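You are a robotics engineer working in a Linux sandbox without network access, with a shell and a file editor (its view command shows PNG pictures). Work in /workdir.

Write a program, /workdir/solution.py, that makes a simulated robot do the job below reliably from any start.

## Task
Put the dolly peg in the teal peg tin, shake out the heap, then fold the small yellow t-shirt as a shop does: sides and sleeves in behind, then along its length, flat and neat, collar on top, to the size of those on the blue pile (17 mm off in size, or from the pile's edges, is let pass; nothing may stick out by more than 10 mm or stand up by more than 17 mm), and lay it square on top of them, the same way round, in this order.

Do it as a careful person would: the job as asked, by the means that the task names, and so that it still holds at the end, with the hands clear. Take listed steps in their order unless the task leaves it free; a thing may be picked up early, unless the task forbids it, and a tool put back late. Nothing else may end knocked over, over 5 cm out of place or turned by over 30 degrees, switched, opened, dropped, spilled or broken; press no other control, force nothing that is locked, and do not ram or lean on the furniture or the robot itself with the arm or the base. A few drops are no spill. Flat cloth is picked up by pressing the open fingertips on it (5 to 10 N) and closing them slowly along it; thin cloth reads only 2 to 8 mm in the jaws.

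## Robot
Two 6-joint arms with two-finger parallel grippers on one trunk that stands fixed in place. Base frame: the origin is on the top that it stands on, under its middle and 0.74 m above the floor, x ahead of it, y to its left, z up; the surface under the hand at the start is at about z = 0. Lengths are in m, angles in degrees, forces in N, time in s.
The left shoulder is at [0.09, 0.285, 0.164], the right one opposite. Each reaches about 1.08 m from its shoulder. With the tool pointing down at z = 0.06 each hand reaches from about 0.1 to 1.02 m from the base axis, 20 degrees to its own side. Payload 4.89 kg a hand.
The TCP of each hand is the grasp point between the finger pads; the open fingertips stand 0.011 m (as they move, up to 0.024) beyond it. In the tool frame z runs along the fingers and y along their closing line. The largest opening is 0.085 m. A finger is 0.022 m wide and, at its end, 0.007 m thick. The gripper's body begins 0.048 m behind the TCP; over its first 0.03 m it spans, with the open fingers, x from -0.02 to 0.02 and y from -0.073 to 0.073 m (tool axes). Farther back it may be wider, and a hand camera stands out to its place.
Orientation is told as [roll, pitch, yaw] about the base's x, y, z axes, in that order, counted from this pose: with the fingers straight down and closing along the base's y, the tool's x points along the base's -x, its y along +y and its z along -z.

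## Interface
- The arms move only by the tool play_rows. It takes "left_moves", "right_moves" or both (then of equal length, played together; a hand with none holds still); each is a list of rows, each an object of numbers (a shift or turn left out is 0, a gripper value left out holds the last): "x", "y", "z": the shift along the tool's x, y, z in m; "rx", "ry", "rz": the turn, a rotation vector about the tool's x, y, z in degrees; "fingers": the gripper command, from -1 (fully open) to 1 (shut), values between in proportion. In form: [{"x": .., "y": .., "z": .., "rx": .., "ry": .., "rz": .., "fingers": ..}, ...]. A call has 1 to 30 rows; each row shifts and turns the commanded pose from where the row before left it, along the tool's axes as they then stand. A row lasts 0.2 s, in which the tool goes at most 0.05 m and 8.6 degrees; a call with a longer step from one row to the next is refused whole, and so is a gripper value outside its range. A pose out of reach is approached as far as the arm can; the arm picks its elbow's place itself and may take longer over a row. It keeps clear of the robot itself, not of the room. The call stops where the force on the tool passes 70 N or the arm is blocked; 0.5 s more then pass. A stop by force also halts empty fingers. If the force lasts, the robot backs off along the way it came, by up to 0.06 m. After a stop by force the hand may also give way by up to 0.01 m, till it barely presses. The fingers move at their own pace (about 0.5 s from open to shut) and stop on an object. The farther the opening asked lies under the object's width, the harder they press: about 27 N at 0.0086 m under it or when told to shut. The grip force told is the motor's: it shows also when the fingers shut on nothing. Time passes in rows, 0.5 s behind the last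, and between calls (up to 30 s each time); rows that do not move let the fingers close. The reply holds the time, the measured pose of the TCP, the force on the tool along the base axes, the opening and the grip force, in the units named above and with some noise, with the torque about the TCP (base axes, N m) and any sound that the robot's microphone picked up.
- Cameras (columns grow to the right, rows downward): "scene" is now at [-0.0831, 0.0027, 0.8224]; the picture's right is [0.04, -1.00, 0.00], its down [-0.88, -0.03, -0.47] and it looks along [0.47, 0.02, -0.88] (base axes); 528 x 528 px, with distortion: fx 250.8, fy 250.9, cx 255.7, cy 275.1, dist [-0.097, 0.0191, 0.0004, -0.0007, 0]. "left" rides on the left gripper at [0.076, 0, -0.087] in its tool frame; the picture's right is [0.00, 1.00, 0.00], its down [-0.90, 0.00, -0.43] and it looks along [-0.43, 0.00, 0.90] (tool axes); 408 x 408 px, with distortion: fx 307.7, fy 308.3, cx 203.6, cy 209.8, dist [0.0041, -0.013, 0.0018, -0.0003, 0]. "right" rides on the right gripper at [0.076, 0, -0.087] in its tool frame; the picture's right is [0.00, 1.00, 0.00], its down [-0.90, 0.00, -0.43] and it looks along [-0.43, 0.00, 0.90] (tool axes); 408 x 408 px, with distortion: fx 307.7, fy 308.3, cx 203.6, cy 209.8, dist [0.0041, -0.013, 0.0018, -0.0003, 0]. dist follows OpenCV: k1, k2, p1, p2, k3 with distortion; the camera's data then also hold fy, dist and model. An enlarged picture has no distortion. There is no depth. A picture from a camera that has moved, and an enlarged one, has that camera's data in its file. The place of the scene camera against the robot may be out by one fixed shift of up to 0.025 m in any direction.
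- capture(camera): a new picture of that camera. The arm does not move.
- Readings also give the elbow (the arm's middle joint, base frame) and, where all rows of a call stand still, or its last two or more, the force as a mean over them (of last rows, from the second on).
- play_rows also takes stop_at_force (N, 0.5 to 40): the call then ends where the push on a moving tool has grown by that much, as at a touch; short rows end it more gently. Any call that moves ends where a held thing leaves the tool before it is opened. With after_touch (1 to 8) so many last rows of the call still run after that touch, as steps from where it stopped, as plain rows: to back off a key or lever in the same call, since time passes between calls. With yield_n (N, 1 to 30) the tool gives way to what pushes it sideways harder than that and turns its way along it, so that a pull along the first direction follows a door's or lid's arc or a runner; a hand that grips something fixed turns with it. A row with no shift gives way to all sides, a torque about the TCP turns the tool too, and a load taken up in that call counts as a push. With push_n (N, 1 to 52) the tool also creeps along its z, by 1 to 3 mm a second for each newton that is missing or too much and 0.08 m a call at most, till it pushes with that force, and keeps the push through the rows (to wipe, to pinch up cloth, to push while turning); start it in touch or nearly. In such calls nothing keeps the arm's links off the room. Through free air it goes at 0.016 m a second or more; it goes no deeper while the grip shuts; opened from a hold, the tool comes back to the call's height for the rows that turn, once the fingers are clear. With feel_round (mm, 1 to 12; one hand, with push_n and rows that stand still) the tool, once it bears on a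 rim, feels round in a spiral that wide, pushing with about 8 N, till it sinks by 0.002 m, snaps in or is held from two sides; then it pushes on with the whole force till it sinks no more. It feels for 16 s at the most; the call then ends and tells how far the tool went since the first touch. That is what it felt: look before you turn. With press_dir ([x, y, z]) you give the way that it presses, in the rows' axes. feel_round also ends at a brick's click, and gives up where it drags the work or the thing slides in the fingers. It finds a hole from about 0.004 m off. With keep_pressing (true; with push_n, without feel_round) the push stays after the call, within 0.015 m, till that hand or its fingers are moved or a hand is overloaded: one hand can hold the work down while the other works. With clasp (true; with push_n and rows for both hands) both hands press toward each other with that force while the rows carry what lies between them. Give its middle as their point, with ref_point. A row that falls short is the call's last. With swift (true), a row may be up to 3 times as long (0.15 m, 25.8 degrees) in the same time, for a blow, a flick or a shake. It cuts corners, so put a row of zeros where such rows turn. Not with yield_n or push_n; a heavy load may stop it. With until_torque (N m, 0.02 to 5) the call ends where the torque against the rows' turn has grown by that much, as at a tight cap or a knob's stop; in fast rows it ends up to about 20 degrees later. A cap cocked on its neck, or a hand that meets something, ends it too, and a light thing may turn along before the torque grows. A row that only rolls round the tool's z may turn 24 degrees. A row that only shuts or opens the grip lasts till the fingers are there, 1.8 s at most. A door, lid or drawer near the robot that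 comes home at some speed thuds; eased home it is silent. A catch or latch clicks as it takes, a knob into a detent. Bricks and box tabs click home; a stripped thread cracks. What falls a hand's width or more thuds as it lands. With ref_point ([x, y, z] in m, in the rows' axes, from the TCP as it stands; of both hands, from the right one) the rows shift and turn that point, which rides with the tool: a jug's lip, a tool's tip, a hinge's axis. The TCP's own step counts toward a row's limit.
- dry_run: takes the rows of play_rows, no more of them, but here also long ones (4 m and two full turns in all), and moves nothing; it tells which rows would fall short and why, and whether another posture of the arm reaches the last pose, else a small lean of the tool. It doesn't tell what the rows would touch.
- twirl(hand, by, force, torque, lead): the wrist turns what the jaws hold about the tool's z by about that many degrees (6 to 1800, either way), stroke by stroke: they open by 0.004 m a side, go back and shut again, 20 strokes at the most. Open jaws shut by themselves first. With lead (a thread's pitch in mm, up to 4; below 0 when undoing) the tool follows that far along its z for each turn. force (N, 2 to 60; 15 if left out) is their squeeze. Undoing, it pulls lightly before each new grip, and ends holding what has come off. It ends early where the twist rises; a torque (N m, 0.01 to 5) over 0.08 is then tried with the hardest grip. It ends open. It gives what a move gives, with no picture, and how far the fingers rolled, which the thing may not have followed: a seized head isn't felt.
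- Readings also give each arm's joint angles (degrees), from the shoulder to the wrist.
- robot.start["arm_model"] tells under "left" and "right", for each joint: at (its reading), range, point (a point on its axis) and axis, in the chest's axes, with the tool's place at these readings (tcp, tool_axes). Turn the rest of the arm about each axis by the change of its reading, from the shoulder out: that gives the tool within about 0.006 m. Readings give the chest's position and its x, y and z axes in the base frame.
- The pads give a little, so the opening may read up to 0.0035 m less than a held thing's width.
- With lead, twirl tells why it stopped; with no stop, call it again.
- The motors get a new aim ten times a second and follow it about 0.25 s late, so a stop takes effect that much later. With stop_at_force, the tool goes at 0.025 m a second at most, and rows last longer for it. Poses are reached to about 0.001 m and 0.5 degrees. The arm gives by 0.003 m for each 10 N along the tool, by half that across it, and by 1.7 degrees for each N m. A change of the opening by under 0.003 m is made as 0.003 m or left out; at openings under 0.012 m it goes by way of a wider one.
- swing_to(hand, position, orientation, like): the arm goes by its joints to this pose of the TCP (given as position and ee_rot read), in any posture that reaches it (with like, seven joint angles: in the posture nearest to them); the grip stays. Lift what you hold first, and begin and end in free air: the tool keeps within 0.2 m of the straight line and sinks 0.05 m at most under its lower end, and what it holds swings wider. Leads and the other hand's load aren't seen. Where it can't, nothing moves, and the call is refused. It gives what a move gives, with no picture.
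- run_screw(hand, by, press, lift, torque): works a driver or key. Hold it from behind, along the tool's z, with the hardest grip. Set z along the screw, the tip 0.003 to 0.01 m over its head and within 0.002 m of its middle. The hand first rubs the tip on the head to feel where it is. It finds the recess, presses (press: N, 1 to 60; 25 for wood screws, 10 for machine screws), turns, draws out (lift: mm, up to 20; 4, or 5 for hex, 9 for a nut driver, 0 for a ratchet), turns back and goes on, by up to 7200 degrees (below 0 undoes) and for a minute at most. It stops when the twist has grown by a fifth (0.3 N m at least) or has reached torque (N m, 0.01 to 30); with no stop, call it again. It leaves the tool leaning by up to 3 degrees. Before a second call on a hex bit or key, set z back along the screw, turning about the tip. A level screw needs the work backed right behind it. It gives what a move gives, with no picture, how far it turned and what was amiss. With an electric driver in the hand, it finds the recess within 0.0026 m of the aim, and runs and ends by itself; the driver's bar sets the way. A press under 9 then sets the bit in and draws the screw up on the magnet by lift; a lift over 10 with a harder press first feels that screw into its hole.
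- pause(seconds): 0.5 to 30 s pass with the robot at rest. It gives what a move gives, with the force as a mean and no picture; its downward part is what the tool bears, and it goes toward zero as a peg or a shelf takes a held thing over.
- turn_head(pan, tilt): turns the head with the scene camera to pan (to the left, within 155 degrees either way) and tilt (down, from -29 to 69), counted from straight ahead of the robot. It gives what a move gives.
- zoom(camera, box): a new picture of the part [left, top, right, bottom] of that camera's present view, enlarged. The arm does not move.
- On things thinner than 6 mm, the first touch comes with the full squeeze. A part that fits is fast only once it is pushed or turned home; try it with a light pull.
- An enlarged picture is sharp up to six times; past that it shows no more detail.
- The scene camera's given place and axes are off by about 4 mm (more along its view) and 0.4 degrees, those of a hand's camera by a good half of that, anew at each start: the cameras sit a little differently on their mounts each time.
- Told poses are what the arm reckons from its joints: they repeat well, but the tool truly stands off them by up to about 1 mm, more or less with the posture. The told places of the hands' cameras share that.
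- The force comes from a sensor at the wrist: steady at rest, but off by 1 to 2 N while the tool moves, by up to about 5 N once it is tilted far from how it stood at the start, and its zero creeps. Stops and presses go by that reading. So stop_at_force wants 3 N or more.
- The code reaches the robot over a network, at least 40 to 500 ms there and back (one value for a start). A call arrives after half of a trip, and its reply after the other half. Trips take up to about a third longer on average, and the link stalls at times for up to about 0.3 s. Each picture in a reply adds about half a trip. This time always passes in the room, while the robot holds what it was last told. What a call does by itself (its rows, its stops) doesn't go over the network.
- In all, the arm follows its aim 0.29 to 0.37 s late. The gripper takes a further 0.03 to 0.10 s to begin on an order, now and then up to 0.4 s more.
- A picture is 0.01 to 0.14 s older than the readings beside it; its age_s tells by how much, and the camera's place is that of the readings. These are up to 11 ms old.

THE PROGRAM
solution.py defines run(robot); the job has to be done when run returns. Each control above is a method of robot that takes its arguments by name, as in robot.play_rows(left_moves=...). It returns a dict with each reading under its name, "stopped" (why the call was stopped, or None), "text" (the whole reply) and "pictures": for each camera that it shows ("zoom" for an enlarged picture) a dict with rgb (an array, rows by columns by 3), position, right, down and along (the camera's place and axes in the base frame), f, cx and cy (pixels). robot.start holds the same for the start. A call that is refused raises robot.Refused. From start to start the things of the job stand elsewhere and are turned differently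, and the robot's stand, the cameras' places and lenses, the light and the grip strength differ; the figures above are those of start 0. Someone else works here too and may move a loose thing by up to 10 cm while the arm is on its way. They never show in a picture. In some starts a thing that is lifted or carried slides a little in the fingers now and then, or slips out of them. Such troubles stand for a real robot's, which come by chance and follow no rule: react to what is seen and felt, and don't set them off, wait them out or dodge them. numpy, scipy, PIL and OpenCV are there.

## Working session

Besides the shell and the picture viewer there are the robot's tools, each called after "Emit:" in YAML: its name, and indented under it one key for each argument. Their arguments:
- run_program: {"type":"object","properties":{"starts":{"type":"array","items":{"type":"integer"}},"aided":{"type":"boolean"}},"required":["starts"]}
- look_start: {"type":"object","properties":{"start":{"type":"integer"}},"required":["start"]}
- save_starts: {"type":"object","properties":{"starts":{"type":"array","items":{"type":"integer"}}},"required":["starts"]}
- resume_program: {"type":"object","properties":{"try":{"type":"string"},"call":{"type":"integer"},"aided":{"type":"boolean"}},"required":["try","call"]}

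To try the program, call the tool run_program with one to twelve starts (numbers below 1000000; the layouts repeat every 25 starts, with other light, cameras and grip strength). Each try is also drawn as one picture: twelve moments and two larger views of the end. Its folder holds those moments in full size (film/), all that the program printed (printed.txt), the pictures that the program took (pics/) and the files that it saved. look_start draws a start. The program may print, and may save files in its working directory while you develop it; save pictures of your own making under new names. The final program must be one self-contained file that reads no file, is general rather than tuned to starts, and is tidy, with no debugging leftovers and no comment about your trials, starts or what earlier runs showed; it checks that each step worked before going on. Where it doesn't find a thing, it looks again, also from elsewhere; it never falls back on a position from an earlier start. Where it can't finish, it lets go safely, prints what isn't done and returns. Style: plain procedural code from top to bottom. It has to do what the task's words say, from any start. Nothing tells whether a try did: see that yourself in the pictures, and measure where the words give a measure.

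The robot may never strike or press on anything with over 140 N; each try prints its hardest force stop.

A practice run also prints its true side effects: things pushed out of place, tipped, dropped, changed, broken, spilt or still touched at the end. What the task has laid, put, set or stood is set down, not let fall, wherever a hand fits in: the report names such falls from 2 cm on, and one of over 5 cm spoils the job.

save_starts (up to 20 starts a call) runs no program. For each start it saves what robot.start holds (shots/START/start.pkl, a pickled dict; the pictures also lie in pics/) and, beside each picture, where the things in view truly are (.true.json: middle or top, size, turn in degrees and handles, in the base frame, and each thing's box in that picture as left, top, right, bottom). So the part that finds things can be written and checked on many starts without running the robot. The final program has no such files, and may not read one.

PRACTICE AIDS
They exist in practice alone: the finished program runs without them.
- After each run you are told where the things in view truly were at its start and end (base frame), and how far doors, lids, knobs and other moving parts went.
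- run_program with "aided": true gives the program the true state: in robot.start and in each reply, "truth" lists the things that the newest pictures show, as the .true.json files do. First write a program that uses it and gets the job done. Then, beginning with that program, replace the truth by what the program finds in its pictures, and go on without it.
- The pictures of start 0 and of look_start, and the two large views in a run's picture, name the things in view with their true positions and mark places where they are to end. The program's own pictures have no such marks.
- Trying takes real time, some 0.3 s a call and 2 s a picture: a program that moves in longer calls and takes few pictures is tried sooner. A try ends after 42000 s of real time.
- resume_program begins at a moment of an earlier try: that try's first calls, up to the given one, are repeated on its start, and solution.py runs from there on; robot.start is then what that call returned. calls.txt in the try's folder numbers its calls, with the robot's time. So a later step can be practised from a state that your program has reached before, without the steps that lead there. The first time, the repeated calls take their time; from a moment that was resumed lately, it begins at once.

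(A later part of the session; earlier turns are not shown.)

```bash
cd /workdir && cat p4_cloth.py
```

```text
# ---------------------------------------------------------------- handling cloth

LENGTH = 0.428          # of the shirt, from the tips of the collar to the hem
HALF_BODY = 0.153
HALF_SHIRT = [(0.012, 0.012), (0.033, 0.008), (0.052, 0.0), (0.064, 0.013), (0.133, 0.045), (0.19, 0.08),
              (0.243, 0.12), (0.19, 0.195), (HALF_BODY, 0.183), (HALF_BODY, LENGTH)]
FOLDED_WIDTH, FOLDED_LENGTH = 0.189, 0.229
HALF_STRIP = HALF_SHIRT[:4] + [(FOLDED_WIDTH / 2, 0.027), (FOLDED_WIDTH / 2, LENGTH)]
HALF_PACKET = HALF_STRIP[:5] + [(FOLDED_WIDTH / 2, FOLDED_LENGTH)]
SHIRT, STRIP, PACKET = (rim(joined(half, half)) for half in (HALF_SHIRT, HALF_STRIP, HALF_PACKET))
FOLDED_ONCE = {1: rim(joined(HALF_STRIP, HALF_SHIRT)), -1: rim(joined(HALF_SHIRT, HALF_STRIP))}
PILE_TOP = 0.042
AIRY = np.array([0.47, 0.0])


def holds(hand):
    return opening(hand) > 0.0012


def check_hold(*hands):
    if not all(holds(hand) for hand in hands):
        raise Trouble('the cloth is not in the fingers')


def pinch(robot, grips, others=None, thickness=0.003):
    """Presses the open fingertips on the cloth and closes them along it.

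    A grip is a stance and a direction: the finger on that side stays on the stance's place and the other one
    comes to it, so that the cloth on that side is not pulled along. With no direction both fingers move."""
    goals, slides = dict(others or {}), {}
    for hand, (s, still) in grips.items():
        line = tool_axes(s)[:, 1]
        slides[hand] = 0.5 * s[6] * np.round(line[:2] @ still)
        goals[hand] = s.copy()
        goals[hand][:3] += [0, 0, max(thickness, (s[6] + 0.007) * abs(line[2])) + 0.005] - slides[hand] * line
    travel(robot, goals)
    rows = {}
    for hand, (s, _) in grips.items():
        miss = tool_axes(s).T @ (goals[hand] - standing(hand))[:3] + [0, 0, 0.005]
        slide = {'y': float(slides[hand] / 4)}
        rows[hand] = [dict(zip('xyz', miss.tolist())), {'z': 0.0}, {'z': 0.0}, {'z': 0.0}, slide]
        rows[hand] += [dict(slide, fingers=fingers(s[6] * part)) for part in (0.75, 0.5, 0.25)] + [{'fingers': 1.0}]
    play(robot, rows, push_n=VAR['push'])
    for hand, (s, _) in grips.items():
        NOW['aim'][hand] = varied(s, width=0)
    check_hold(*grips)


def corner_grip(hand, mask, tip):
    inward = inward_from(mask, tip)
    spot = tip + 0.018 * inward
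    return stance(spot, 0, easy_yaw(hand, spot, bearing(inward)), 0.04), np.zeros(2)


def survey(robot, others=None):
    """Picture of the work place from above, with its map and the shirt's mask."""
    travel(robot, {'left': viewpoint(AIRY, 0.63, 18), **(others or {})})
    pic = picture(robot, 'left')
    view = top_view(pic)
    return pic, view, shirt_mask(view)


def shake(robot, stances):
    bobs = (-0.08, -0.08, 0.01, 0.01, -0.08, -0.08, 0, 0)
    move(robot, {hand: [varied(s, z=s[2] + bob) for bob in bobs] for hand, s in stances.items()}, step=0.14, swift=True)


def hoist(robot, spot):
    """Takes the top of the heap, shakes it and trails it out over the free part of the table."""
    for z in (0.072, 0.057, 0.042, 0.027):
        grip = stance(spot, z, 0, 0.04)
        travel(robot, {'left': grip}, 0.14)
        play(robot, {'left': [{'fingers': 1.0}]})
        NOW['aim']['left'][6] = 0
        if holds('left'):
            break
    check_hold('left')
    high, end = stance((0.5, 0.14), 0.47, 0, 0), stance((0.52, -0.3), 0.012, 0, 0)
    move(robot, {'left': [stance(spot + [0.03, 0], 0.26, 0, 0), high]})
    shake(robot, {'left': high})
    move(robot, {'left': [end, varied(end, width=0.05)]})


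def spread_by_corners(robot, mask, corner):
    """Hangs the shirt from a corner, takes the end that hangs lowest as well and lays it out between both hands."""
    pinch(robot, {'right': corner_grip('right', mask, corner)})
    start = standing('right')
    held = stance((0.51, -0.5), 0.05, 90, 0)
    move(robot, {'right': [varied(start, z=0.22, xy=(start[:2] + [0.5, 0.03]) / 2), stance((0.5, 0.03), 0.53, 90, 0, (10, 10)), held]})
    check_hold('right')
    _, view, mask = survey(robot, {'right': held})
    edge = outline(mask)
    grip = corner_grip('left', mask, edge[np.argmax(np.linalg.norm(edge - held[:2], axis=1))])
    keep('trail', view, [grip[0]])
    pinch(robot, {'left': grip}, {'right': held})

    def pair(x, z, span, width=0.0):
        return {hand: stance((x, -0.04 + SIDE[hand] * span / 2), z, -90 * SIDE[hand], width) for hand in HANDS}

    span = np.linalg.norm(standing('left')[:2] - held[:2]) - 0.02
    move(robot, {hand: [s] for hand, s in pair(0.66, 0.3, span).items()})
    move(robot, {hand: [s] for hand, s in pair(0.66, 0.3, 0.56).items()}, step=0.005, stop_at_force=3)
    check_hold(*HANDS)
    span = standing('left')[1] - standing('right')[1] - 0.012
    move(robot, {hand: [pair(0.69, 0.28, span)[hand], pair(0.41, 0.012, span)[hand], pair(0.41, 0.012, span, 0.05)[hand]] for hand in HANDS})


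def bar(middle, z, line, lean=(0.0, 0.0), splay=0.0):
    """The taut line between the hands: its middle, height, direction to the left hand, and how the hands lean."""
    return np.array([middle[0], middle[1], z, line, lean[0], lean[1], splay], float)


def end_of(b, hand, span):
    outward = SIDE[hand] * heading(b[3])
    lean = b[4:6] - b[6] * outward
    return stance(b[:2] + span / 2 * outward, b[2] + 0.011 * np.sin(np.radians(abs(lean @ outward))), b[3], 0, lean)


def ways_along(route, span, turns=None):
    return turned({hand: [end_of(b, hand, span) for b in route] for hand in HANDS}, turns or dict.fromkeys(HANDS, 0))


def turned(ways, turns):
    return {hand: [varied(s, yaw=s[3] + turns[hand]) for s in way] for hand, way in ways.items()}


def easy_turns(ways):
    """Turns of the hands against the line that point their cameras apart, if the wrists allow it."""
    turns = {'left': 180, 'right': 0}
    for hand, way in turned(ways, turns).items():
        rolls = np.unwrap([wrist_roll(hand, s) for s in way], period=360)
        turns[hand] += 180 * (np.abs(rolls).max() > 160)
    return turns


def all_in_reach(robot, ways):
    return in_reach(robot, {hand: over(hand, way[0]) + way[1:] for hand, way in ways.items()})


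def line_between(spots):
    gap = spots['left'] - spots['right']
    return (spots['left'] + spots['right']) / 2, (bearing(gap) + 90) % 360 - 90, np.linalg.norm(gap)


def left_first(a, b):
    """Whether the first of two spots is the one for the left hand."""
    outward = sum(unit((a + b) / 2 - [0.06, 0.42 * side]) for side in (1, -1))
    return wrapped(bearing(a - b) - bearing(outward)) > 0


def shared_out(pair, to_left):
    return dict(zip(HANDS, pair if to_left else pair[::-1]))


def places(room, points, angles, ample=0.045):
    """For each direction of the collar the pose in which the points have most room, the best first."""
    middles = np.stack(np.mgrid[0.36:0.62:0.01, -0.14:0.18:0.01], -1).reshape(-1, 2)
    found = []
    for rank, angle in enumerate(angles):
        necks = middles + LENGTH / 2 * heading(angle)
        clear = value_at(room, necks[:, None] + points[::6] @ frame_of((0, 0, angle))).min(1)
        scores = np.minimum(clear, ample) - 0.05 * np.linalg.norm(middles - AIRY, axis=1) - 0.002 * rank
        found.append((scores.max(), np.r_[necks[np.argmax(scores)], angle]))
    return [pose for _, pose in sorted(found, key=lambda f: -f[0])]


def stroked(way, onward):
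    """The way, and then: the fingers open, stroke the cloth that they held out flat, and rise."""
    last = varied(way[-1], width=0.03)
    away = varied(last, last[:2] + 0.036 * onward, last[2] + 0.001, lean=last[4:6] - onward * (onward @ last[4:6]))
    return way + [last, last, away, varied(away, z=away[2] + 0.05)]


def put_down(robot, ways, step):
    """Follows stroked ways, and makes sure that the cloth was held until the fingers opened."""
    move(robot, {hand: way[:-4] for hand, way in ways.items()}, step=step)
    check_hold(*HANDS)
    snap(robot, 'down')
    move(robot, {hand: way[-4:] for hand, way in ways.items()}, step=0.025)


def trail_out(robot, spots, layings, taut):
    """Pinches the shirt at two spots, lifts it by the line between them and trails it out on the table.

    A laying is the shirt's pose to be, the line's direction, its middle at the end and the way that it goes."""
    middle, line, span = line_between(spots)
    for target, last_line, end, onward, depth in layings:
        rise = [bar(middle, z, line) for z in (0.0, 0.06)] + [bar((middle + AIRY) / 2, 0.65 * depth, line)]
        rise += [bar(AIRY, depth + 0.01, angle) for angle in np.linspace(line, last_line, 2 + int(abs(line - last_line) // 35))[1:]]
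        path = ((depth + 0.012, depth), (0.015, 0.028), (0, 0.028), (0, 0.012))
        laying = [bar(end - back * onward, z, last_line, -25 * onward) for back, z in path]
        turns = easy_turns(ways_along(rise + laying, span))
        ways = ways_along(rise[:1] + rise[2:] + laying[:1] + laying[-1:], span, turns)
        if all_in_reach(robot, {hand: stroked(way, onward)[:-1] for hand, way in ways.items()}):
            break
    else:
        raise Trouble('the hands cannot reach all the way with the shirt')
    pinch(robot, {hand: (varied(way[0], width=VAR['w']), np.zeros(2)) for hand, way in ways.items()})
    move(robot, ways_along(rise[1:], span, turns))
    check_hold(*HANDS)
    if taut:
        span += 0.004
    else:
        move(robot, ways_along(rise[-1:], 0.4, turns), step=0.005, stop_at_force=3)
        span = np.linalg.norm((standing('left') - standing('right'))[:2]) - 0.008
    snap(robot, 'hang')
    put_down(robot, {hand: stroked(way, onward) for hand, way in ways_along(laying, span, turns).items()}, 0.045)
    return target


def hem_corner(pose, mask, side):
    edge = outline(mask)
    return edge[np.argmax(on_shirt(pose, edge) @ [side, 1])]


def lay_open(robot, pose, mask, side, flip, room):
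    """Lifts the shirt by the shoulder and the hem's corner of one side and trails it out, turned over if asked."""
    edge = outline(mask)
    top = edge[np.argmin(np.linalg.norm(edge - on_table(pose, (side * 0.133, 0.045)), axis=1))]
    tip = hem_corner(pose, mask, side)
    pair = top + 0.018 * frame_of(pose)[1], tip + 0.018 * inward_from(mask, tip)
    to_left = left_first(*pair)
    held = -side if flip else side
    layings = []
    lines = np.array([90, 100, 80, 110, 70, 120, 60, 130, 50])
    for target in places(room, SHIRT[0][held * SHIRT[0][:, 0] < 0.18], lines - 180 * (not to_left)):
        layings.append((target, target[2] % 180, on_table(target, (held * 0.128, 0.235)), held * frame_of(target)[0], 0.385))
    return trail_out(robot, shared_out(pair, to_left), layings, False), held


def fold_first_side(robot, pose, mask, side, room):
    """Lifts the open shirt, front up, along one fold, so that this side drops behind, and trails it out front down."""
    half = FOLDED_WIDTH / 2 - 0.001
    corner = on_shirt(pose, hem_corner(pose, mask, side))
    pair = on_table(pose, (side * half, 0.046)), on_table(pose, corner - [side * (HALF_BODY - half + 0.003), 0.015])
    to_left = left_first(*pair)
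    layings = []
    angles = np.array([145, 135, 155, 125, 115, 105, 95]) * (1 if to_left else -1)
    for target in places(room, FOLDED_ONCE[-side][0], angles, 0.025):
        layings.append((target, target[2] % 180, on_table(target, (-side * (half - 0.014), 0.229)), -side * frame_of(target)[0], 0.335))
    return trail_out(robot, shared_out(pair, to_left), layings, True), -side


def fold_over(robot, edges, goals, inward, width, gap, thickness, landing):
    """Takes two places on the cloth's edge from outside and carries them over to their goals.

    The outer fingers begin a gap beyond the edge; the thickness is the cloth's there, the landing its height at the goals."""
    to_left = left_first(*edges)
    line = bearing(inward) + 90 * np.sign(wrapped(bearing(edges[0] - edges[1]) - bearing(inward))) * (1 if to_left else -1)
    tilt = np.degrees(thickness / width) + VAR['tilt']
    for splay in (0, 10, 18, 26) if np.linalg.norm(edges[0] - edges[1]) > 0.2 else (10, 18, 26, 32):
        ways = {}
        for hand, (edge, goal) in shared_out(list(zip(edges, goals)), to_left).items():
            start, end = edge + (width - gap) * inward, goal - (width - gap) * inward
            radius = np.linalg.norm(end - start) / 2
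            arc = ((0, 0, tilt), (0.05, 0.25 * radius + 0.008, tilt), (0.5, 0.85 * radius + landing / 2, 0),
                   (0.9, 0.25 * radius + landing + 0.006, -25), (1, landing + 0.008, -25))
            ways[hand] = stroked([end_of(bar(start + part * (end - start), z, line, lean * inward, splay), hand, 0) for part, z, lean in arc], inward)
        ways = turned(ways, easy_turns(ways))
        if all_in_reach(robot, ways):
            break
    else:
        raise Trouble('the hands cannot reach all the way through the fold')
    pinch(robot, {hand: (varied(way[0], width=width), inward) for hand, way in ways.items()}, thickness=thickness)
    move(robot, {hand: way[1:3] for hand, way in ways.items()}, step=0.03)
    snap(robot, 'top')
    put_down(robot, {hand: way[3:] for hand, way in ways.items()}, 0.03)


def edges_of(pose, mask, levels, axis=1):
    """Least and greatest u of the cloth at each level of v; with axis 0 the other way round."""
    uv = on_shirt(pose, outline(mask))
    found = [uv[np.abs(uv[:, axis] - level) < 0.004, 1 - axis] for level in levels]
    return np.array([(f.min(), f.max()) if len(f) else (np.nan, np.nan) for f in found])


def fold_second_side(robot, pose, mask, side):
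    """Folds the open side over by its sleeve and its hem's corner, to the pile's width from the first fold."""
    levels = np.arange(0.05, 0.41, 0.02)
    first = np.polyfit(levels, edges_of(pose, mask, levels)[:, int(side < 0)], 1)
    uv = on_shirt(pose, outline(mask))
    corner = on_shirt(pose, hem_corner(pose, mask, side))
    hem = corner[1] - 0.016
    spots = np.array([uv[np.argmax(side * uv[:, 0])], (edges_of(pose, mask, [hem])[0, int(side > 0)], hem)])
    creases = np.polyval(first, spots[:, 1]) + side * (FOLDED_WIDTH - np.array([0.004, 0.01]))
    goals = np.c_[2 * creases - spots[:, 0] + side * 0.004, spots[:, 1]]
    say('spots', spots.round(3).tolist(), 'goals', goals.round(3).tolist())
    fold_over(robot, on_table(pose, spots), on_table(pose, goals), -side * frame_of(pose)[0], 0.026, VAR['gap2'], 0.003, 0.006)


def fold_hem_up(robot, pose, mask):
    """Folds the strip along its length: the hem goes to just below the shoulders."""
    sides = edges_of(pose, mask, [LENGTH - 0.03])[0]
    across = sides + [0.02, -0.02]
    middle = edges_of(pose, mask, [0.05, 0.07, 0.09]).mean()
    spots = np.c_[across, edges_of(pose, mask, across, 0)[:, 1]]
    goals = np.c_[across - across.mean() + middle, [VAR['hem_v']] * 2]
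    say('spots', spots.round(3).tolist(), 'goals', goals.round(3).tolist())
    fold_over(robot, on_table(pose, spots), on_table(pose, goals), -frame_of(pose)[1], VAR['w3'], VAR['gap3'], 0.005, 0.01)


def lay_on_pile(robot, pose, mask, pile):
    """Lifts the folded shirt by its shoulders and its hem together and trails it onto the pile, which turns its front up."""
    width, thickness = VAR['w4'], 0.009
    across = edges_of(pose, mask, [0.05, 0.07]).mean(0) + [0.018, -0.018]
    level = edges_of(pose, mask, across, 0)[:, 0].mean() - VAR['gap4'] + width
    length = edges_of(pose, mask, across * 0.7, 0)[:, 1].mean()
    span, down, onward = np.ptp(across), frame_of(pose)[1], -frame_of(pile)[1]
    line, last_line = pose[2] % 360 - 90, pile[2] + 90
    hang, shift = length - level, (FOLDED_LENGTH - length) / 2
    high = PILE_TOP + hang + 0.035
    tilt = np.degrees(thickness / width) + VAR['tilt']
    say('across', across.round(3), 'level %.3f length %.3f' % (level, length))
    for splay, inward in ((12, 0), (12, 10), (12, 20), (20, 0), (20, 14), (20, 26), (28, 14), (28, 30)):
        route = [bar(on_table(pose, (across.mean(), v)), z, line, lean * down, splay)
                 for v, z, lean in ((level, 0, tilt), (level + 0.01, 0.04, tilt), (length - 0.02, hang + 0.015, 0))]
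        route += [bar(AIRY - [0, 0.04], high, (line + last_line) / 2, (0, 0), splay),
                  bar(on_table(pile, (0, -0.03)), high, last_line, -25 * onward + [0, -inward / 2], splay)]
        near = length + shift - VAR['touch']
        route += [bar(on_table(pile, (0, v)), PILE_TOP + z, last_line, -45 * onward + [0, -inward], 12)
                  for v, z in ((near, hang + 0.025),) * 3 + ((near, hang - 0.005),)]
        route += [bar(on_table(pile, (0, level + shift + back)), PILE_TOP + z, last_line, -VAR['pitch'] * onward, 12)
                  for back, z in ((0.015, 0.036), (-0.002, 0.02))]
        ways = {hand: stroked(way, onward) for hand, way in ways_along(route, span).items()}
        ways = turned(ways, easy_turns(ways))
        if all_in_reach(robot, {hand: way[:1] + way[2:6] + way[8:11] for hand, way in ways.items()}):
            break
    else:
        raise Trouble('the hands cannot reach all the way to the pile')
    say('splay', splay, inward)
    pinch(robot, {hand: (varied(way[0], width=width), down) for hand, way in ways.items()}, thickness=thickness)
    move(robot, {hand: way[1:5] for hand, way in ways.items()}, step=0.04)
    check_hold(*HANDS)
    snap(robot, 'carry')
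    move(robot, {hand: way[5:9] for hand, way in ways.items()}, step=0.03)
    snap(robot, 'touch')
    put_down(robot, {hand: way[9:] for hand, way in ways.items()}, 0.03)
```

```bash
cd /workdir && cat p3_shirt.py dev.py e.py scan.py
```

```text
def true_camera(robot, pic, mask):
    """Sees the shirt from the same place with the camera upside down: half of the difference is the mount's error."""
    seen = to_xy(np.argwhere(mask)).mean(0)
    move(robot, {'left': [viewpoint(AIRY, 0.63, 18, True)]})
    middle = (seen + to_xy(np.argwhere(shirt_mask(top_view(picture(robot, 'left'))))).mean(0)) / 2
    axes = np.array([pic[name] for name in ('right', 'down', 'along')])
    rays = [axes @ unit(np.r_[xy, 0] - pic['position']) for xy in (middle, seen)]
    say('MOUNT', (middle - seen).round(4))
    if np.linalg.norm(middle - seen) < 0.012:
        NOW['mount']['left'] = Rotation.from_rotvec(np.cross(*rays)).as_matrix()


def free_room(view, mask):
    """Distance from each place to the nearest thing or edge of the table."""
    bg, gr, light = ratios(view)
    bare = (np.abs(bg - 1) < 0.15) & (np.abs(gr - 1) < 0.1) & (light > 0.45)
    return CELL * ndimage.distance_transform_edt(ndimage.binary_closing(bare | grown(mask, 6), iterations=2))


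def fitted(shape, mask):
    """Pose of the shape on the mask, how well each of its points lies and how well all of it does."""
    u, v = np.abs(shape[0]).T
    worth = np.where(v < 0.21, np.where((u < 0.075) & (v < 0.1), 2.0, 1.0), 0.45)
    pose, good = find_pose(shape, rim(outline(mask)), worth)
    return pose, good, good @ worth / worth.sum()


def parts(good, side):
    """How well the parts of the shirt's outline lie, with those of one side."""
    u, v = SHIRT[0].T * [[side], [1]]
    where = {'neck': (np.abs(u) < 0.07) & (v < 0.03), 'hem': (v > 0.425) & (u > 0), 'shoulder': (u > 0.07) & (u < 0.135) & (v < 0.06),
             'sleeve': u > 0.16, 'flank': (u > 0.15) & (v > 0.2) & (v < 0.42)}
    return {name: float(good[points].mean()) for name, points in where.items()}


def front_shows(pic, pose):
    """Whether the seam of a deep neckline runs below the back of the collar."""
    uv = np.stack(np.mgrid[-90:90, 0:110], -1) / 1000
    px = project(pic, np.dstack([on_table(pose, uv), np.full(uv.shape[:2], 0.004)]))
    shade = np.log(cv2.remap(np.ascontiguousarray(pic['rgb']), px[..., 0], px[..., 1], cv2.INTER_LINEAR)[..., :2].sum(2) + 10.0)
    uu, mixed, vv = (ndimage.gaussian_filter(shade - shade.mean(), 1.3, order) for order in ((2, 0), (1, 1), (0, 2)))
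    grain = np.median(np.abs(uu[40:140, 35:]) + np.abs(vv[40:140, 35:]))
    shift, half, depth, skew = (a.reshape(-1, 1) for a in np.mgrid[-8:9:2, 45:66:3, 30:90:1.5, -12:13:4])
    t = np.linspace(-0.85, 0.85, 60)
    drop = (1 - t ** 2) ** 0.7
    u, v = 90 + shift + half * t + skew * drop, 14 + depth * drop
    du, dv = np.gradient(u, axis=1), np.gradient(v, axis=1)
    i, j = np.round(u).astype(int), np.round(v).astype(int)
    dark = (uu[i, j] * dv ** 2 - 2 * mixed[i, j] * du * dv + vv[i, j] * du ** 2) / (du ** 2 + dv ** 2) / grain
    seam = np.clip(dark, -1, 5).reshape(-1, 3, 20).mean(2).min(1).max()
    say('SEAM %.2f' % seam)
    return seam > 1.2


def side_to_take(pose, good, score, mask):
    """The side whose shoulder and hem's corner both lie free, or 0."""
    found = [(0, 0)]
    for side in (1, -1):
        fit, corner = parts(good, side), on_shirt(pose, hem_corner(pose, mask, side)) * [side, 1]
        if score > 0.39 and fit['neck'] > 0.55 and fit['shoulder'] > 0.6 and corner[0] > 0.04 and 0.355 < corner[1] < 0.46:
            found.append((fit['shoulder'] + fit['sleeve'], side))
    return max(found)[1]


def look_at(robot, xy, size, z=0.004):
    """Enlarged picture of a square of that size from nearly straight above, with its map and the shirt's mask."""
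    height = min(size + 0.1, 0.62)
    travel(robot, {'left': viewpoint(xy, height, max(0, np.degrees(np.arctan((xy[0] - 0.25 - 0.3 * (0.95 - height)) / height))))})
    pic = picture(robot, 'left')
    zoom = close_up(robot, 'left', pic, np.r_[xy, z], size)
    view = top_view(zoom, z)
    return zoom, view, shirt_mask(view, table_white(top_view(pic)))


import time, traceback
LOG = open("log.txt", "w")
VAR = {}
def say(*a):
    print(*a, file=LOG, flush=True)
def start_id(robot):
    T = {0: (0.5716, 0.3984), 1: (0.6022, 0.3664), 2: (0.5525, 0.3899), 3: (0.5689, 0.2973), 4: (0.5522, 0.4323), 5: (0.4442, 0.4156), 6: (0.453, 0.4144), 7: (0.4917, 0.3953), 8: (0.623, 0.4898), 9: (0.5048, 0.3463), 10: (0.4682, 0.3079), 11: (0.4797, 0.2914)}
    p = robot.start['left_position']
    return min(T, key=lambda k: abs(T[k][0] - p[0]) + abs(T[k][1] - p[1]))
def truth(word):
    return [t for t in NOW['reply'].get('truth', []) if word in t['name']]
def tr():
    NOW['truth'] = NOW['reply'].get('truth')
    for t in truth('yellow'):
        say('   TRUTH', {k: v for k, v in t.items() if k not in ('name', 'box')})
def trace(r, hands):
    say('  t=%.1f' % r['time_s'], *['%s %s %s w=%.4f F=%s' % (h[0], r[h + '_position'], [round(a) for a in r[h + '_ee_rot']], r[h + '_grip_width'], r[h + '_ft_force']) for h in hands], (r['stopped'] or '')[:200],
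        *[l[:300] for l in r['text'].split('\n') if not l.startswith(('time_s', 'left_', 'right_', 'chest', 'head pan', 'left joints', 'right joints', 'stopped'))])
COUNT = [0]
def store(pic, zoom, kind):
    import pickle
    COUNT[0] += 1
    pickle.dump(dict(pic=pic, zoom=zoom, kind=kind, truth=NOW.get('truth')), open('d%02d_%s.pkl' % (COUNT[0], kind), 'wb'))
def keep(name, img, marks=(), pose=None, good=None, shape=None):
    shape = SHIRT if shape is None else shape
    im = np.ascontiguousarray(img[..., ::-1])
    for p in marks:
        cv2.circle(im, tuple(int(v) for v in to_cell(p[:2])[::-1]), 4, (0, 0, 255), 1)
    COUNT[0] += 1
    say('KEEP', COUNT[0], name)
    if pose is not None:
        for p, g in list(zip(on_table(pose, shape[0]), np.ones(len(shape[0])) if good is None else good))[::3]:
            i, j = np.clip(np.round(to_cell(p)).astype(int), 0, 678); im[i, j] = (0, int(200 * g), int(255 * (1 - g)))
    cv2.imwrite('v%02d_%s.png' % (COUNT[0], name), im[::-1, ::-1])
def snap(robot, name):
    a, b = standing('left'), standing('right')
    p = (a[:3] + b[:3]) / 2 - [0, 0, 0.1 if a[2] > 0.2 else 0]
    z = close_up(robot, 'scene', robot.start['pictures']['scene'], p, 0.6 if name == 'hang' else 0.45)
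    COUNT[0] += 1
    cv2.imwrite('s%02d_%s.png' % (COUNT[0], name), z['rgb'][..., ::-1])


def kept(pic, name):
    COUNT[0] += 1
    cv2.imwrite('z%02d_%s.png' % (COUNT[0], name), pic['rgb'][..., ::-1])
    store(pic, None, name)

def let_go(robot):
    move(robot, {h: [varied(standing(h), z=min(standing(h)[2], 0.15)), varied(standing(h), z=min(standing(h)[2], 0.15), width=0.06)] for h in HANDS})

def report(pose, mask, name):
    e = edges_of(pose, mask, np.arange(0.04, 0.42, 0.04))
    uv = on_shirt(pose, outline(mask))
    say('PROFILE', name, np.round(pose, 3).tolist(), 'lo', np.round(e[:, 0] * 1000), 'hi', np.round(e[:, 1] * 1000), 'v', np.round(uv[:, 1].min() * 1000), np.round(uv[:, 1].max() * 1000))

def seen(robot, shape, pose, size, name, z=0.004):
    zoom, view, mask = look_at(robot, on_table(pose, (shape[0].max(0) + shape[0].min(0)) / 2), size, z)
    edge = rim(outline(mask))
    middle = (shape[0].max(0) + shape[0].min(0)) / 2
    found, good, score = fitted(shape, mask)
    if abs(wrapped(found[2] - pose[2])) > 30:
        found, good = settle_pose(shape, edge, pose)
    say('SEEN', name, 'score %.2f' % score, 'off', np.round(on_shirt(pose, found[:2]), 3), round(wrapped(found[2] - pose[2]), 1))
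    keep(name, view, pose=found, good=good, shape=shape); kept(zoom, name); report(found, mask, name)
    return found, mask

def true_pile():
    t = max(truth('blue'), key=lambda t: t['centre'][2])
    return np.r_[np.array(t['centre'][:2]) + FOLDED_LENGTH / 2 * heading(t['yaw'] + 90), t['yaw'] + 90]

def open_up(robot):
    opens, spreads = 0, 0
    while True:
        away = [standing(h)[:2] for h in HANDS]
        pic, view, mask = survey(robot)
        if 'left' not in NOW['mount'] and opens + spreads == 0:
            true_camera(robot, pic, mask)
        room = free_room(view, mask)
        pose, good, score = fitted(SHIRT, mask)
        side = side_to_take(pose, good, score, mask)
        p = parts(good, side or 1)
        say('FIT', np.round(pose, 3).tolist(), 'score %.2f area %.4f' % (score, area(mask)), side, {n: round(g, 2) for n, g in p.items()})
        keep('fit', view, pose=pose, good=good)
        zoom = close_up(robot, 'left', pic, np.r_[on_table(pose, (0, 0.04)), 0], 0.2) if side else None
        store(pic, zoom, 'fit')
        up = side and front_shows(zoom, pose)
        try:
            if up and area(mask) > 0.115 and min(p.values()) > (0.68, 0.68, 0.55, 0.4, 0.3)[opens]:
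                pose, mask = seen(robot, SHIRT, pose, 0.56, 'open')
                say('== first', side)
                return fold_first_side(robot, pose, mask, side, room)
            elif side:
                if opens >= 4:
                    raise SystemExit
                opens += 1
                say('== open', side)
                say('target', lay_open(robot, pose, mask, side, not up, room))
            else:
                if spreads >= 4:
                    raise SystemExit
                spreads += 1
                hull = cv2.convexHull(outline(mask).astype(np.float32))[:, 0].astype(float)
                corner = hull[np.argmax(np.min([np.linalg.norm(hull - p, axis=1) for p in away], 0))]
                say('== spread', corner)
                spread_by_corners(robot, mask, corner)
        except Trouble as e:
            say('TROUBLE', e)
            let_go(robot)

def job(robot, k):
    hoist(robot, np.array(truth('yellow')[0]['centre'][:2]))
    pose, held = open_up(robot)
    pose, mask = seen(robot, FOLDED_ONCE[held], pose, 0.54, 'once')
    say('== second')
    fold_second_side(robot, pose, mask, -held)
    pose, mask = seen(robot, STRIP, pose, 0.5, 'strip', 0.005)
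    say('== hem')
    fold_hem_up(robot, pose, mask)
    pose, mask = seen(robot, PACKET, pose, 0.34, 'packet', 0.007)
    zoom, view, _ = look_at(robot, (0.24, -0.21), 0.4, PILE_TOP)
    kept(zoom, 'pile')
    pile = true_pile()
    say('== pile', pile)
    lay_on_pile(robot, pose, mask, pile)
    zoom, view, mask = look_at(robot, on_table(pile, (0, 0.115)), 0.34, 0.052)
    keep('end', view, pose=pile, shape=PACKET); kept(zoom, 'end'); report(pile, mask, 'end')

def run(robot):
    heard(robot.start)
    k = start_id(robot); say('id', k, time.time())
    VAR.update(push=(7, 10)[(k // 2) % 2], w=(0.03, 0.036)[k % 2], gap2=(-0.003, 0.004)[(k // 3) % 2], tilt=(0, 6)[k // 6], hem_v=0.028, touch=0.008, pitch=(40, 25)[k % 2])
    VAR['w3'], VAR['gap3'] = ((0.032, 0.005), (0.04, -0.004))[(k + k // 6) % 2]
    VAR['w4'], VAR['gap4'] = ((0.046, 0.006), (0.04, -0.004), (0.058, 0.006))[k % 3]
    say(VAR)
    try:
        job(robot, k)
    except (Trouble, robot.Refused, SystemExit) as e:
        say('FAILED', e); print('FAILED', str(e)[:100])
    except Exception:
        say(traceback.format_exc()); print('CRASH')
    say(time.time())


def run(robot):
    heard(robot.start)
    k = start_id(robot)
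    y = (-0.245, -0.22, -0.195)[k % 3]
    x = (0.118, 0.14)[k // 3]
    travel(robot, {h: w[0] for h, w in ways_along([bar((0.4, -0.15), 0.25, 90, (0, 0), 12)], 0.15, {'left': 180, 'right': 0}).items()})
    for splay in (2, 12):
        say('RES y', y, 'x', x, 'splay', splay, 'rows pitch 0,15,30,45,60,75; cols inward 0,8,16,24,32,40,48')
        for pitch in (0, 15, 30, 45, 60, 75):
            s = ''
            for inward in (0, 8, 16, 24, 32, 40, 48):
                route = [bar((xx, y), z, 90, (-pitch, -inward), splay) for xx, z in ((0.3, 0.245), (x, 0.23), (x, 0.2))]
                rows = rows_along(ways_along(route, 0.148, {'left': 180, 'right': 0}), 0.3, 60)
                t = robot.dry_run(**{h + '_moves': r for h, r in rows.items()})['text']
                s += ' ok' if 'every row is in reach' in t else ' ' + ('L' if 'left hand would' in t else '') + ('R' if 'right hand would' in t else '') + ('b' if 'body' in t else 'a' if 'other arm' in t else 'j')
            say('RES   %2d' % pitch, s)
```

```bash
cd /workdir; cat ghost.py; cat tmp/t.py; cat mock.py; cat vm.py
```

```text
def run(robot):
    """Dry runs only."""
    global in_reach
    heard(robot.start)
    VAR.update(push=7, w=0.03, gap2=0.004, tilt=3, hem_v=0.028, touch=0.008, pitch=40, w3=0.032, gap3=0.005, w4=0.046, gap4=0.006)
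    pic, view, mask = survey(robot)
    room = free_room(view, mask)
    k = start_id(robot)
    class Done(Exception): pass
    tries = [0]
    reach = in_reach
    def counted(robot, ways):
        tries[0] += 1
        ok = reach(robot, ways)
        if ok:
            raise Done(np.round([ways[h][-1][:4] for h in HANDS], 2).tolist())
        return ok
    in_reach = counted
    def attempt(name, f):
        tries[0] = 0
        try:
            f()
        except Done as e:
            say('RES', name, 'ok after', tries[0], e)
        except (Trouble, robot.Refused) as e:
            say('RES', name, 'FAIL', tries[0], e)
    def drawn(shape, pose):
        m = np.zeros(MAP_SHAPE, np.uint8)
        cv2.fillPoly(m, [to_cell(on_table(pose, shape[0]))[:, ::-1].astype(np.int32)], 1)
        return m > 0
    say('RES upside', reach(robot, {'left': [viewpoint(AIRY, 0.63, 18, True)]}))
    for xy, size in (((0.55, -0.1), 0.56), ((0.4, 0.15), 0.56), ((0.55, -0.1), 0.5), ((0.35, 0.0), 0.34), ((0.24, -0.21), 0.4), ((0.21, -0.25), 0.34)):
        height = min(size + 0.1, 0.62)
        say('RES look', xy, size, reach(robot, {'left': [viewpoint(xy, height, max(0, np.degrees(np.arctan((xy[0] - 0.25 - 0.3 * (0.95 - height)) / height))))]}))
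    for pose, side in (((0.62, -0.21, -40), -1), ((0.63, 0.06, 38), 1)):
        for flip in (False, True):
            attempt('open %s %s' % (pose, flip), lambda: lay_open(robot, np.array(pose), drawn(SHIRT, np.array(pose)), side, flip, room))
    pile = np.array({0: (0.335, -0.2, 3), 1: (0.33, -0.245, -3), 2: (0.33, -0.18, 10)}[k % 3])
    for turn in (0, 180):
        for held in (1, -1):
            pose = places(room, SHIRT[0][held * SHIRT[0][:, 0] < 0.18], np.array([90, 100, 80, 110, 70, 120, 60, 130, 50]) - turn)[0]
            attempt('first %s %s' % (pose.round(2), -held), lambda: fold_first_side(robot, pose, drawn(SHIRT, pose), -held, room))
            ps = places(room, FOLDED_ONCE[held][0], np.array([145, 135, 155, 125, 115, 105, 95]) * (-1 if turn else 1), 0.025)
            say('RES places', np.round(ps, 2).tolist())
            for p in ps[:1] + ps[1 + k % 2:2 + k % 2] + [q for q in ps if abs(q[2]) == (105, 115, 95)[k % 3]]:
                attempt('  second %s' % p.round(2), lambda: fold_second_side(robot, p, drawn(FOLDED_ONCE[held], p), -held))
                attempt('  hem', lambda: fold_hem_up(robot, p, drawn(STRIP, p)))
                attempt('  pile', lambda: lay_on_pile(robot, p, drawn(PACKET, p), pile))
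import sys,os; sys.path.insert(0,'/workdir'); os.chdir('/workdir')
from mock import *
import solution as S
os.chdir('tmp')
def scene(poly):
    m=poly_map(poly); m[566:]=40
    cv2.fillPoly(m,[((np.array([(0.11,-0.3),(0.34,-0.3),(0.34,-0.1),(0.11,-0.1)])-[-0.12,-0.75])/0.0015)[:,::-1].astype(np.int32)],(90,130,190))
    cv2.fillPoly(m,[((np.array([(0.35,0.28),(0.6,0.28),(0.6,0.5),(0.35,0.5)])-[-0.12,-0.75])/0.0015)[:,::-1].astype(np.int32)],(150,125,90))
    return m
T=S.SHIRT[0]; P=np.array([0.41,0.2,110])
def clip(P,lo,hi,vmax=1): return S.on_table(P,np.c_[np.clip(T[:,0],lo,hi),np.minimum(T[:,1],vmax)])
def after(name,f):
    g=getattr(S,name)
    def h(robot,*a):
        r=g(robot,*a); robot.maps=[f(r,a)]; return r
    setattr(S,name,h)
if hasattr(S,'job'):
    after('hoist',lambda r,a:scene([(0.5,-0.27),(0.45,0.0),(0.6,0.02)]))
    after('spread_by_corners',lambda r,a:saved('../runs/010_start2/v03_c.png'))
    after('lay_open',lambda r,a:scene(clip(r[0],*sorted((r[1]*.153,-r[1])))))
    after('fold_first_side',lambda r,a:scene(S.on_table(r[0],S.FOLDED_ONCE[r[1]][0])))
    after('fold_second_side',lambda r,a:scene(S.on_table(a[0],S.STRIP[0])))
    after('fold_hem_up',lambda r,a:scene(S.on_table(a[0],S.PACKET[0])))
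    S.front_shows=lambda *a: True
os.chdir('..')
for k in map(int,sys.argv[1:]):
    S.NOW['aim']={}
    M=Mock(k,[scene([(0.5,-0.27),(0.45,0.0),(0.6,0.02)])]); os.chdir('tmp'); S.run(M); os.chdir('..'); print(k,M.t,M.bad)
"""Kinematics-only stand-in: checks reach and row limits, draws scripted top views."""
import numpy as np, cv2, pickle, sys
from scipy.spatial.transform import Rotation as Rot
R0=np.diag([-1.,1,-1])
def arm(hand,p,R):
    s=1 if hand=='left' else -1
    W=p-0.242*R[:,2]-np.array([0.06,0.42*s,0.164])
    rho=np.hypot(W[0],W[1])
    if rho<0.135: return None
    a=np.arctan2(W[1],W[0])+s*np.arcsin(0.127/rho)
    u=np.array([np.cos(a),np.sin(a),0]); n=np.array([-u[1],u[0],0])
    ax=np.cross(R[:,2],n); ax/=np.linalg.norm(ax)
    P=W-0.1*ax
    return np.hypot(P@u,P[2]), np.degrees(a)
class Mock:
    class Refused(Exception): pass
    def __init__(s,k,maps):
        s.start=pickle.load(open(f'shots/{k}/start.pkl','rb'))
        import json
        s.truth=json.load(open(f'shots/{k}/pics/000_scene.true.json'))['things']; s.start['truth']=s.truth
        s.p={h:np.array(s.start[h+'_position']) for h in ('left','right')}
        s.R={h:R0.copy() for h in s.p}; s.w={h:0.085 for h in s.p}; s.t=0; s.maps=maps; s.i=0; s.bad=0
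    def reply(s,**kw):
        r=dict(stopped=None,text='',time_s=s.t,pictures={},truth=s.truth)
        for h in s.p:
            r[h+'_position']=[round(float(v),4) for v in s.p[h]]; r[h+'_ee_rot']=list(map(float,Rot.from_matrix(s.R[h]@R0).as_euler('xyz',degrees=True)))
            r[h+'_grip_width']=max(s.w[h],0.003); r[h+'_ft_force']=[0,0,0]; r[h+'_finger_force']=25.
        r.update(kw); return r
    def play_rows(s,left_moves=None,right_moves=None,**kw):
        rows={h:v for h,v in (('left',left_moves),('right',right_moves)) if v}
        n={len(v) for v in rows.values()}; assert len(n)==1 and max(n)<=30,n
        k=3 if kw.get('swift') else 1; opened=False; worst={}
        for i in range(max(n)):
            for h,v in rows.items():
                r=v[i]; assert all(type(x) in (float,int) for x in r.values()),r
                d=np.array([r.get(c,0) for c in 'xyz']); w=np.array([r.get('r'+c,0) for c in 'xyz'])
                assert np.linalg.norm(d)<=0.05*k+1e-9 and np.linalg.norm(w)<=(24 if abs(w[0])+abs(w[1])<1e-9 else 8.6*k)+1e-9,r
                s.p[h]=s.p[h]+s.R[h]@d; s.R[h]=s.R[h]@Rot.from_rotvec(w,degrees=True).as_matrix()
                if 'fingers' in r:
                    new=(1-r['fingers'])/2*0.085; opened|=s.w[h]<0.002 and new>0.01; s.w[h]=new
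                a=arm(h,s.p[h],s.R[h])
                if a is None or a[0]>0.81 or a[0]<0.13: worst[h]=('REACH',h,s.p[h].round(3),a)
                elif abs((np.degrees(np.arctan2(-s.R[h][1,0],-s.R[h][0,0]))-a[1]+180)%360-180)>165 and s.R[h][2,2]<-0.6: worst[h+'j']=('J6',h,s.p[h].round(3),a)
            Wl,Wr=(s.p[h]-0.242*s.R[h][:,2] for h in ('left','right'))
            if (Wl-Wr)[1]<0.1 and np.linalg.norm((Wl-Wr)[:2])<0.22 or (Wl-Wr)[1]<-0.1: worst['x']=('ARMS',s.p['left'].round(2),s.p['right'].round(2))
        for v in worst.values(): print('!!',round(s.t,1),*v); s.bad+=1
        s.t+=0.2*max(n)+0.8; s.i+=opened
        return s.reply()
    def dry_run(s,**kw): return dict(text='every row is in reach',stopped=None,pictures={})
    def pause(s,seconds): s.t+=seconds; return s.reply()
    def turn_head(s,**kw): return s.reply()
    def cam(s,c):
        if c=='scene': return dict(s.start['pictures']['scene'])
        R=s.R[c]
        return dict(position=s.p[c]+R@[0.076,0,-0.087],right=R@[0,1,0],down=R@[-0.9025,0,-0.4307],along=R@[-0.4307,0,0.9025],f=307.7,cx=203.6,cy=209.8)
    def draw(s,p,n=408):
        v,u=np.mgrid[0:n,0:n]; d=p['along']+((u-p['cx'])/p['f'])[...,None]*p['right']+((v-p['cy'])/p['f'])[...,None]*p['down']
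        X=p['position']+d*(-p['position'][2]/np.minimum(d[...,2],-1e-3))[...,None]
        m=s.maps[min(s.i,len(s.maps)-1)]
        p['rgb']=cv2.remap(m,((X[...,1]+0.75)/0.0015).astype('f4'),((X[...,0]+0.12)/0.0015).astype('f4'),1); return p
    def capture(s,camera):
        p=s.cam(camera); return s.reply(pictures={camera:p if camera=='scene' and s.i==0 else s.draw(p,528 if camera=='scene' else 408)})
    def zoom(s,camera,box):
        p=s.cam(camera); n=528 if camera=='scene' else 408; k=n/(box[2]-box[0]); p.pop('dist',None); p.pop('fy',None)
        p.update(f=p['f']*k,cx=(p['cx']-box[0])*k,cy=(p['cy']-box[1])*k); return s.reply(pictures={'zoom':s.draw(p,n)})
def poly_map(poly):
    m=np.full((680,950,3),200,np.uint8)
    cv2.fillPoly(m,[((np.array(poly)-[-0.12,-0.75])/0.0015)[:,::-1].astype(np.int32)],(210,160,60)); return m
def saved(f): return np.ascontiguousarray(cv2.imread(f)[::-1,::-1,::-1])
import sys,glob,cv2,numpy as np
# vm.py run regex scale [starts]   one row per start of the kept pictures whose name matches
import re
run,pat,sc=sys.argv[1],sys.argv[2],float(sys.argv[3])
num=lambda d:int(d.split('start')[-1].split('_')[0])
ds=sorted(glob.glob(f'runs/{run}_*'),key=num)
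if len(sys.argv)>4: ds=[d for d in ds if str(num(d)) in sys.argv[4:]]
rows=[]
for d in ds:
    ims=[]
    for f in sorted(glob.glob(f'{d}/[vsz][0-9]*.png'),key=lambda f:int(re.findall(r'\d+',f.split('/')[-1])[0])):
        if not re.search(pat,f.split('/')[-1]): continue
        im=cv2.imread(f)
        if im.shape[:2]==(680,950): im=im[95:495,255:715] if 'end' not in f and 'pile' not in f else im[330:580,470:720]
        s=sc*400/im.shape[0]
        im=cv2.resize(im,None,fx=s,fy=s,interpolation=cv2.INTER_AREA if s<1 else cv2.INTER_CUBIC)[:int(sc*400)]
        cv2.putText(im,str(num(d))+' '+f.split('/')[-1][1:-4],(3,12),0,0.45,(0,0,255),1); ims.append(im)
    if ims: rows.append(ims)
lines=[[]]
for ims in rows:
    if lines[-1] and sum(i.shape[1] for i in lines[-1]+ims)>1990: lines.append([])
    for im in ims:
        if sum(i.shape[1] for i in lines[-1])+im.shape[1]>1990: lines.append([])
        lines[-1].append(im)
lines=[np.hstack(l) for l in lines if l]; W=max(l.shape[1] for l in lines)
out=np.vstack([np.pad(l,((0,0),(0,W-l.shape[1]),(0,0))) for l in lines]); cv2.imwrite('tmp/a.png',out); print(out.shape)
```

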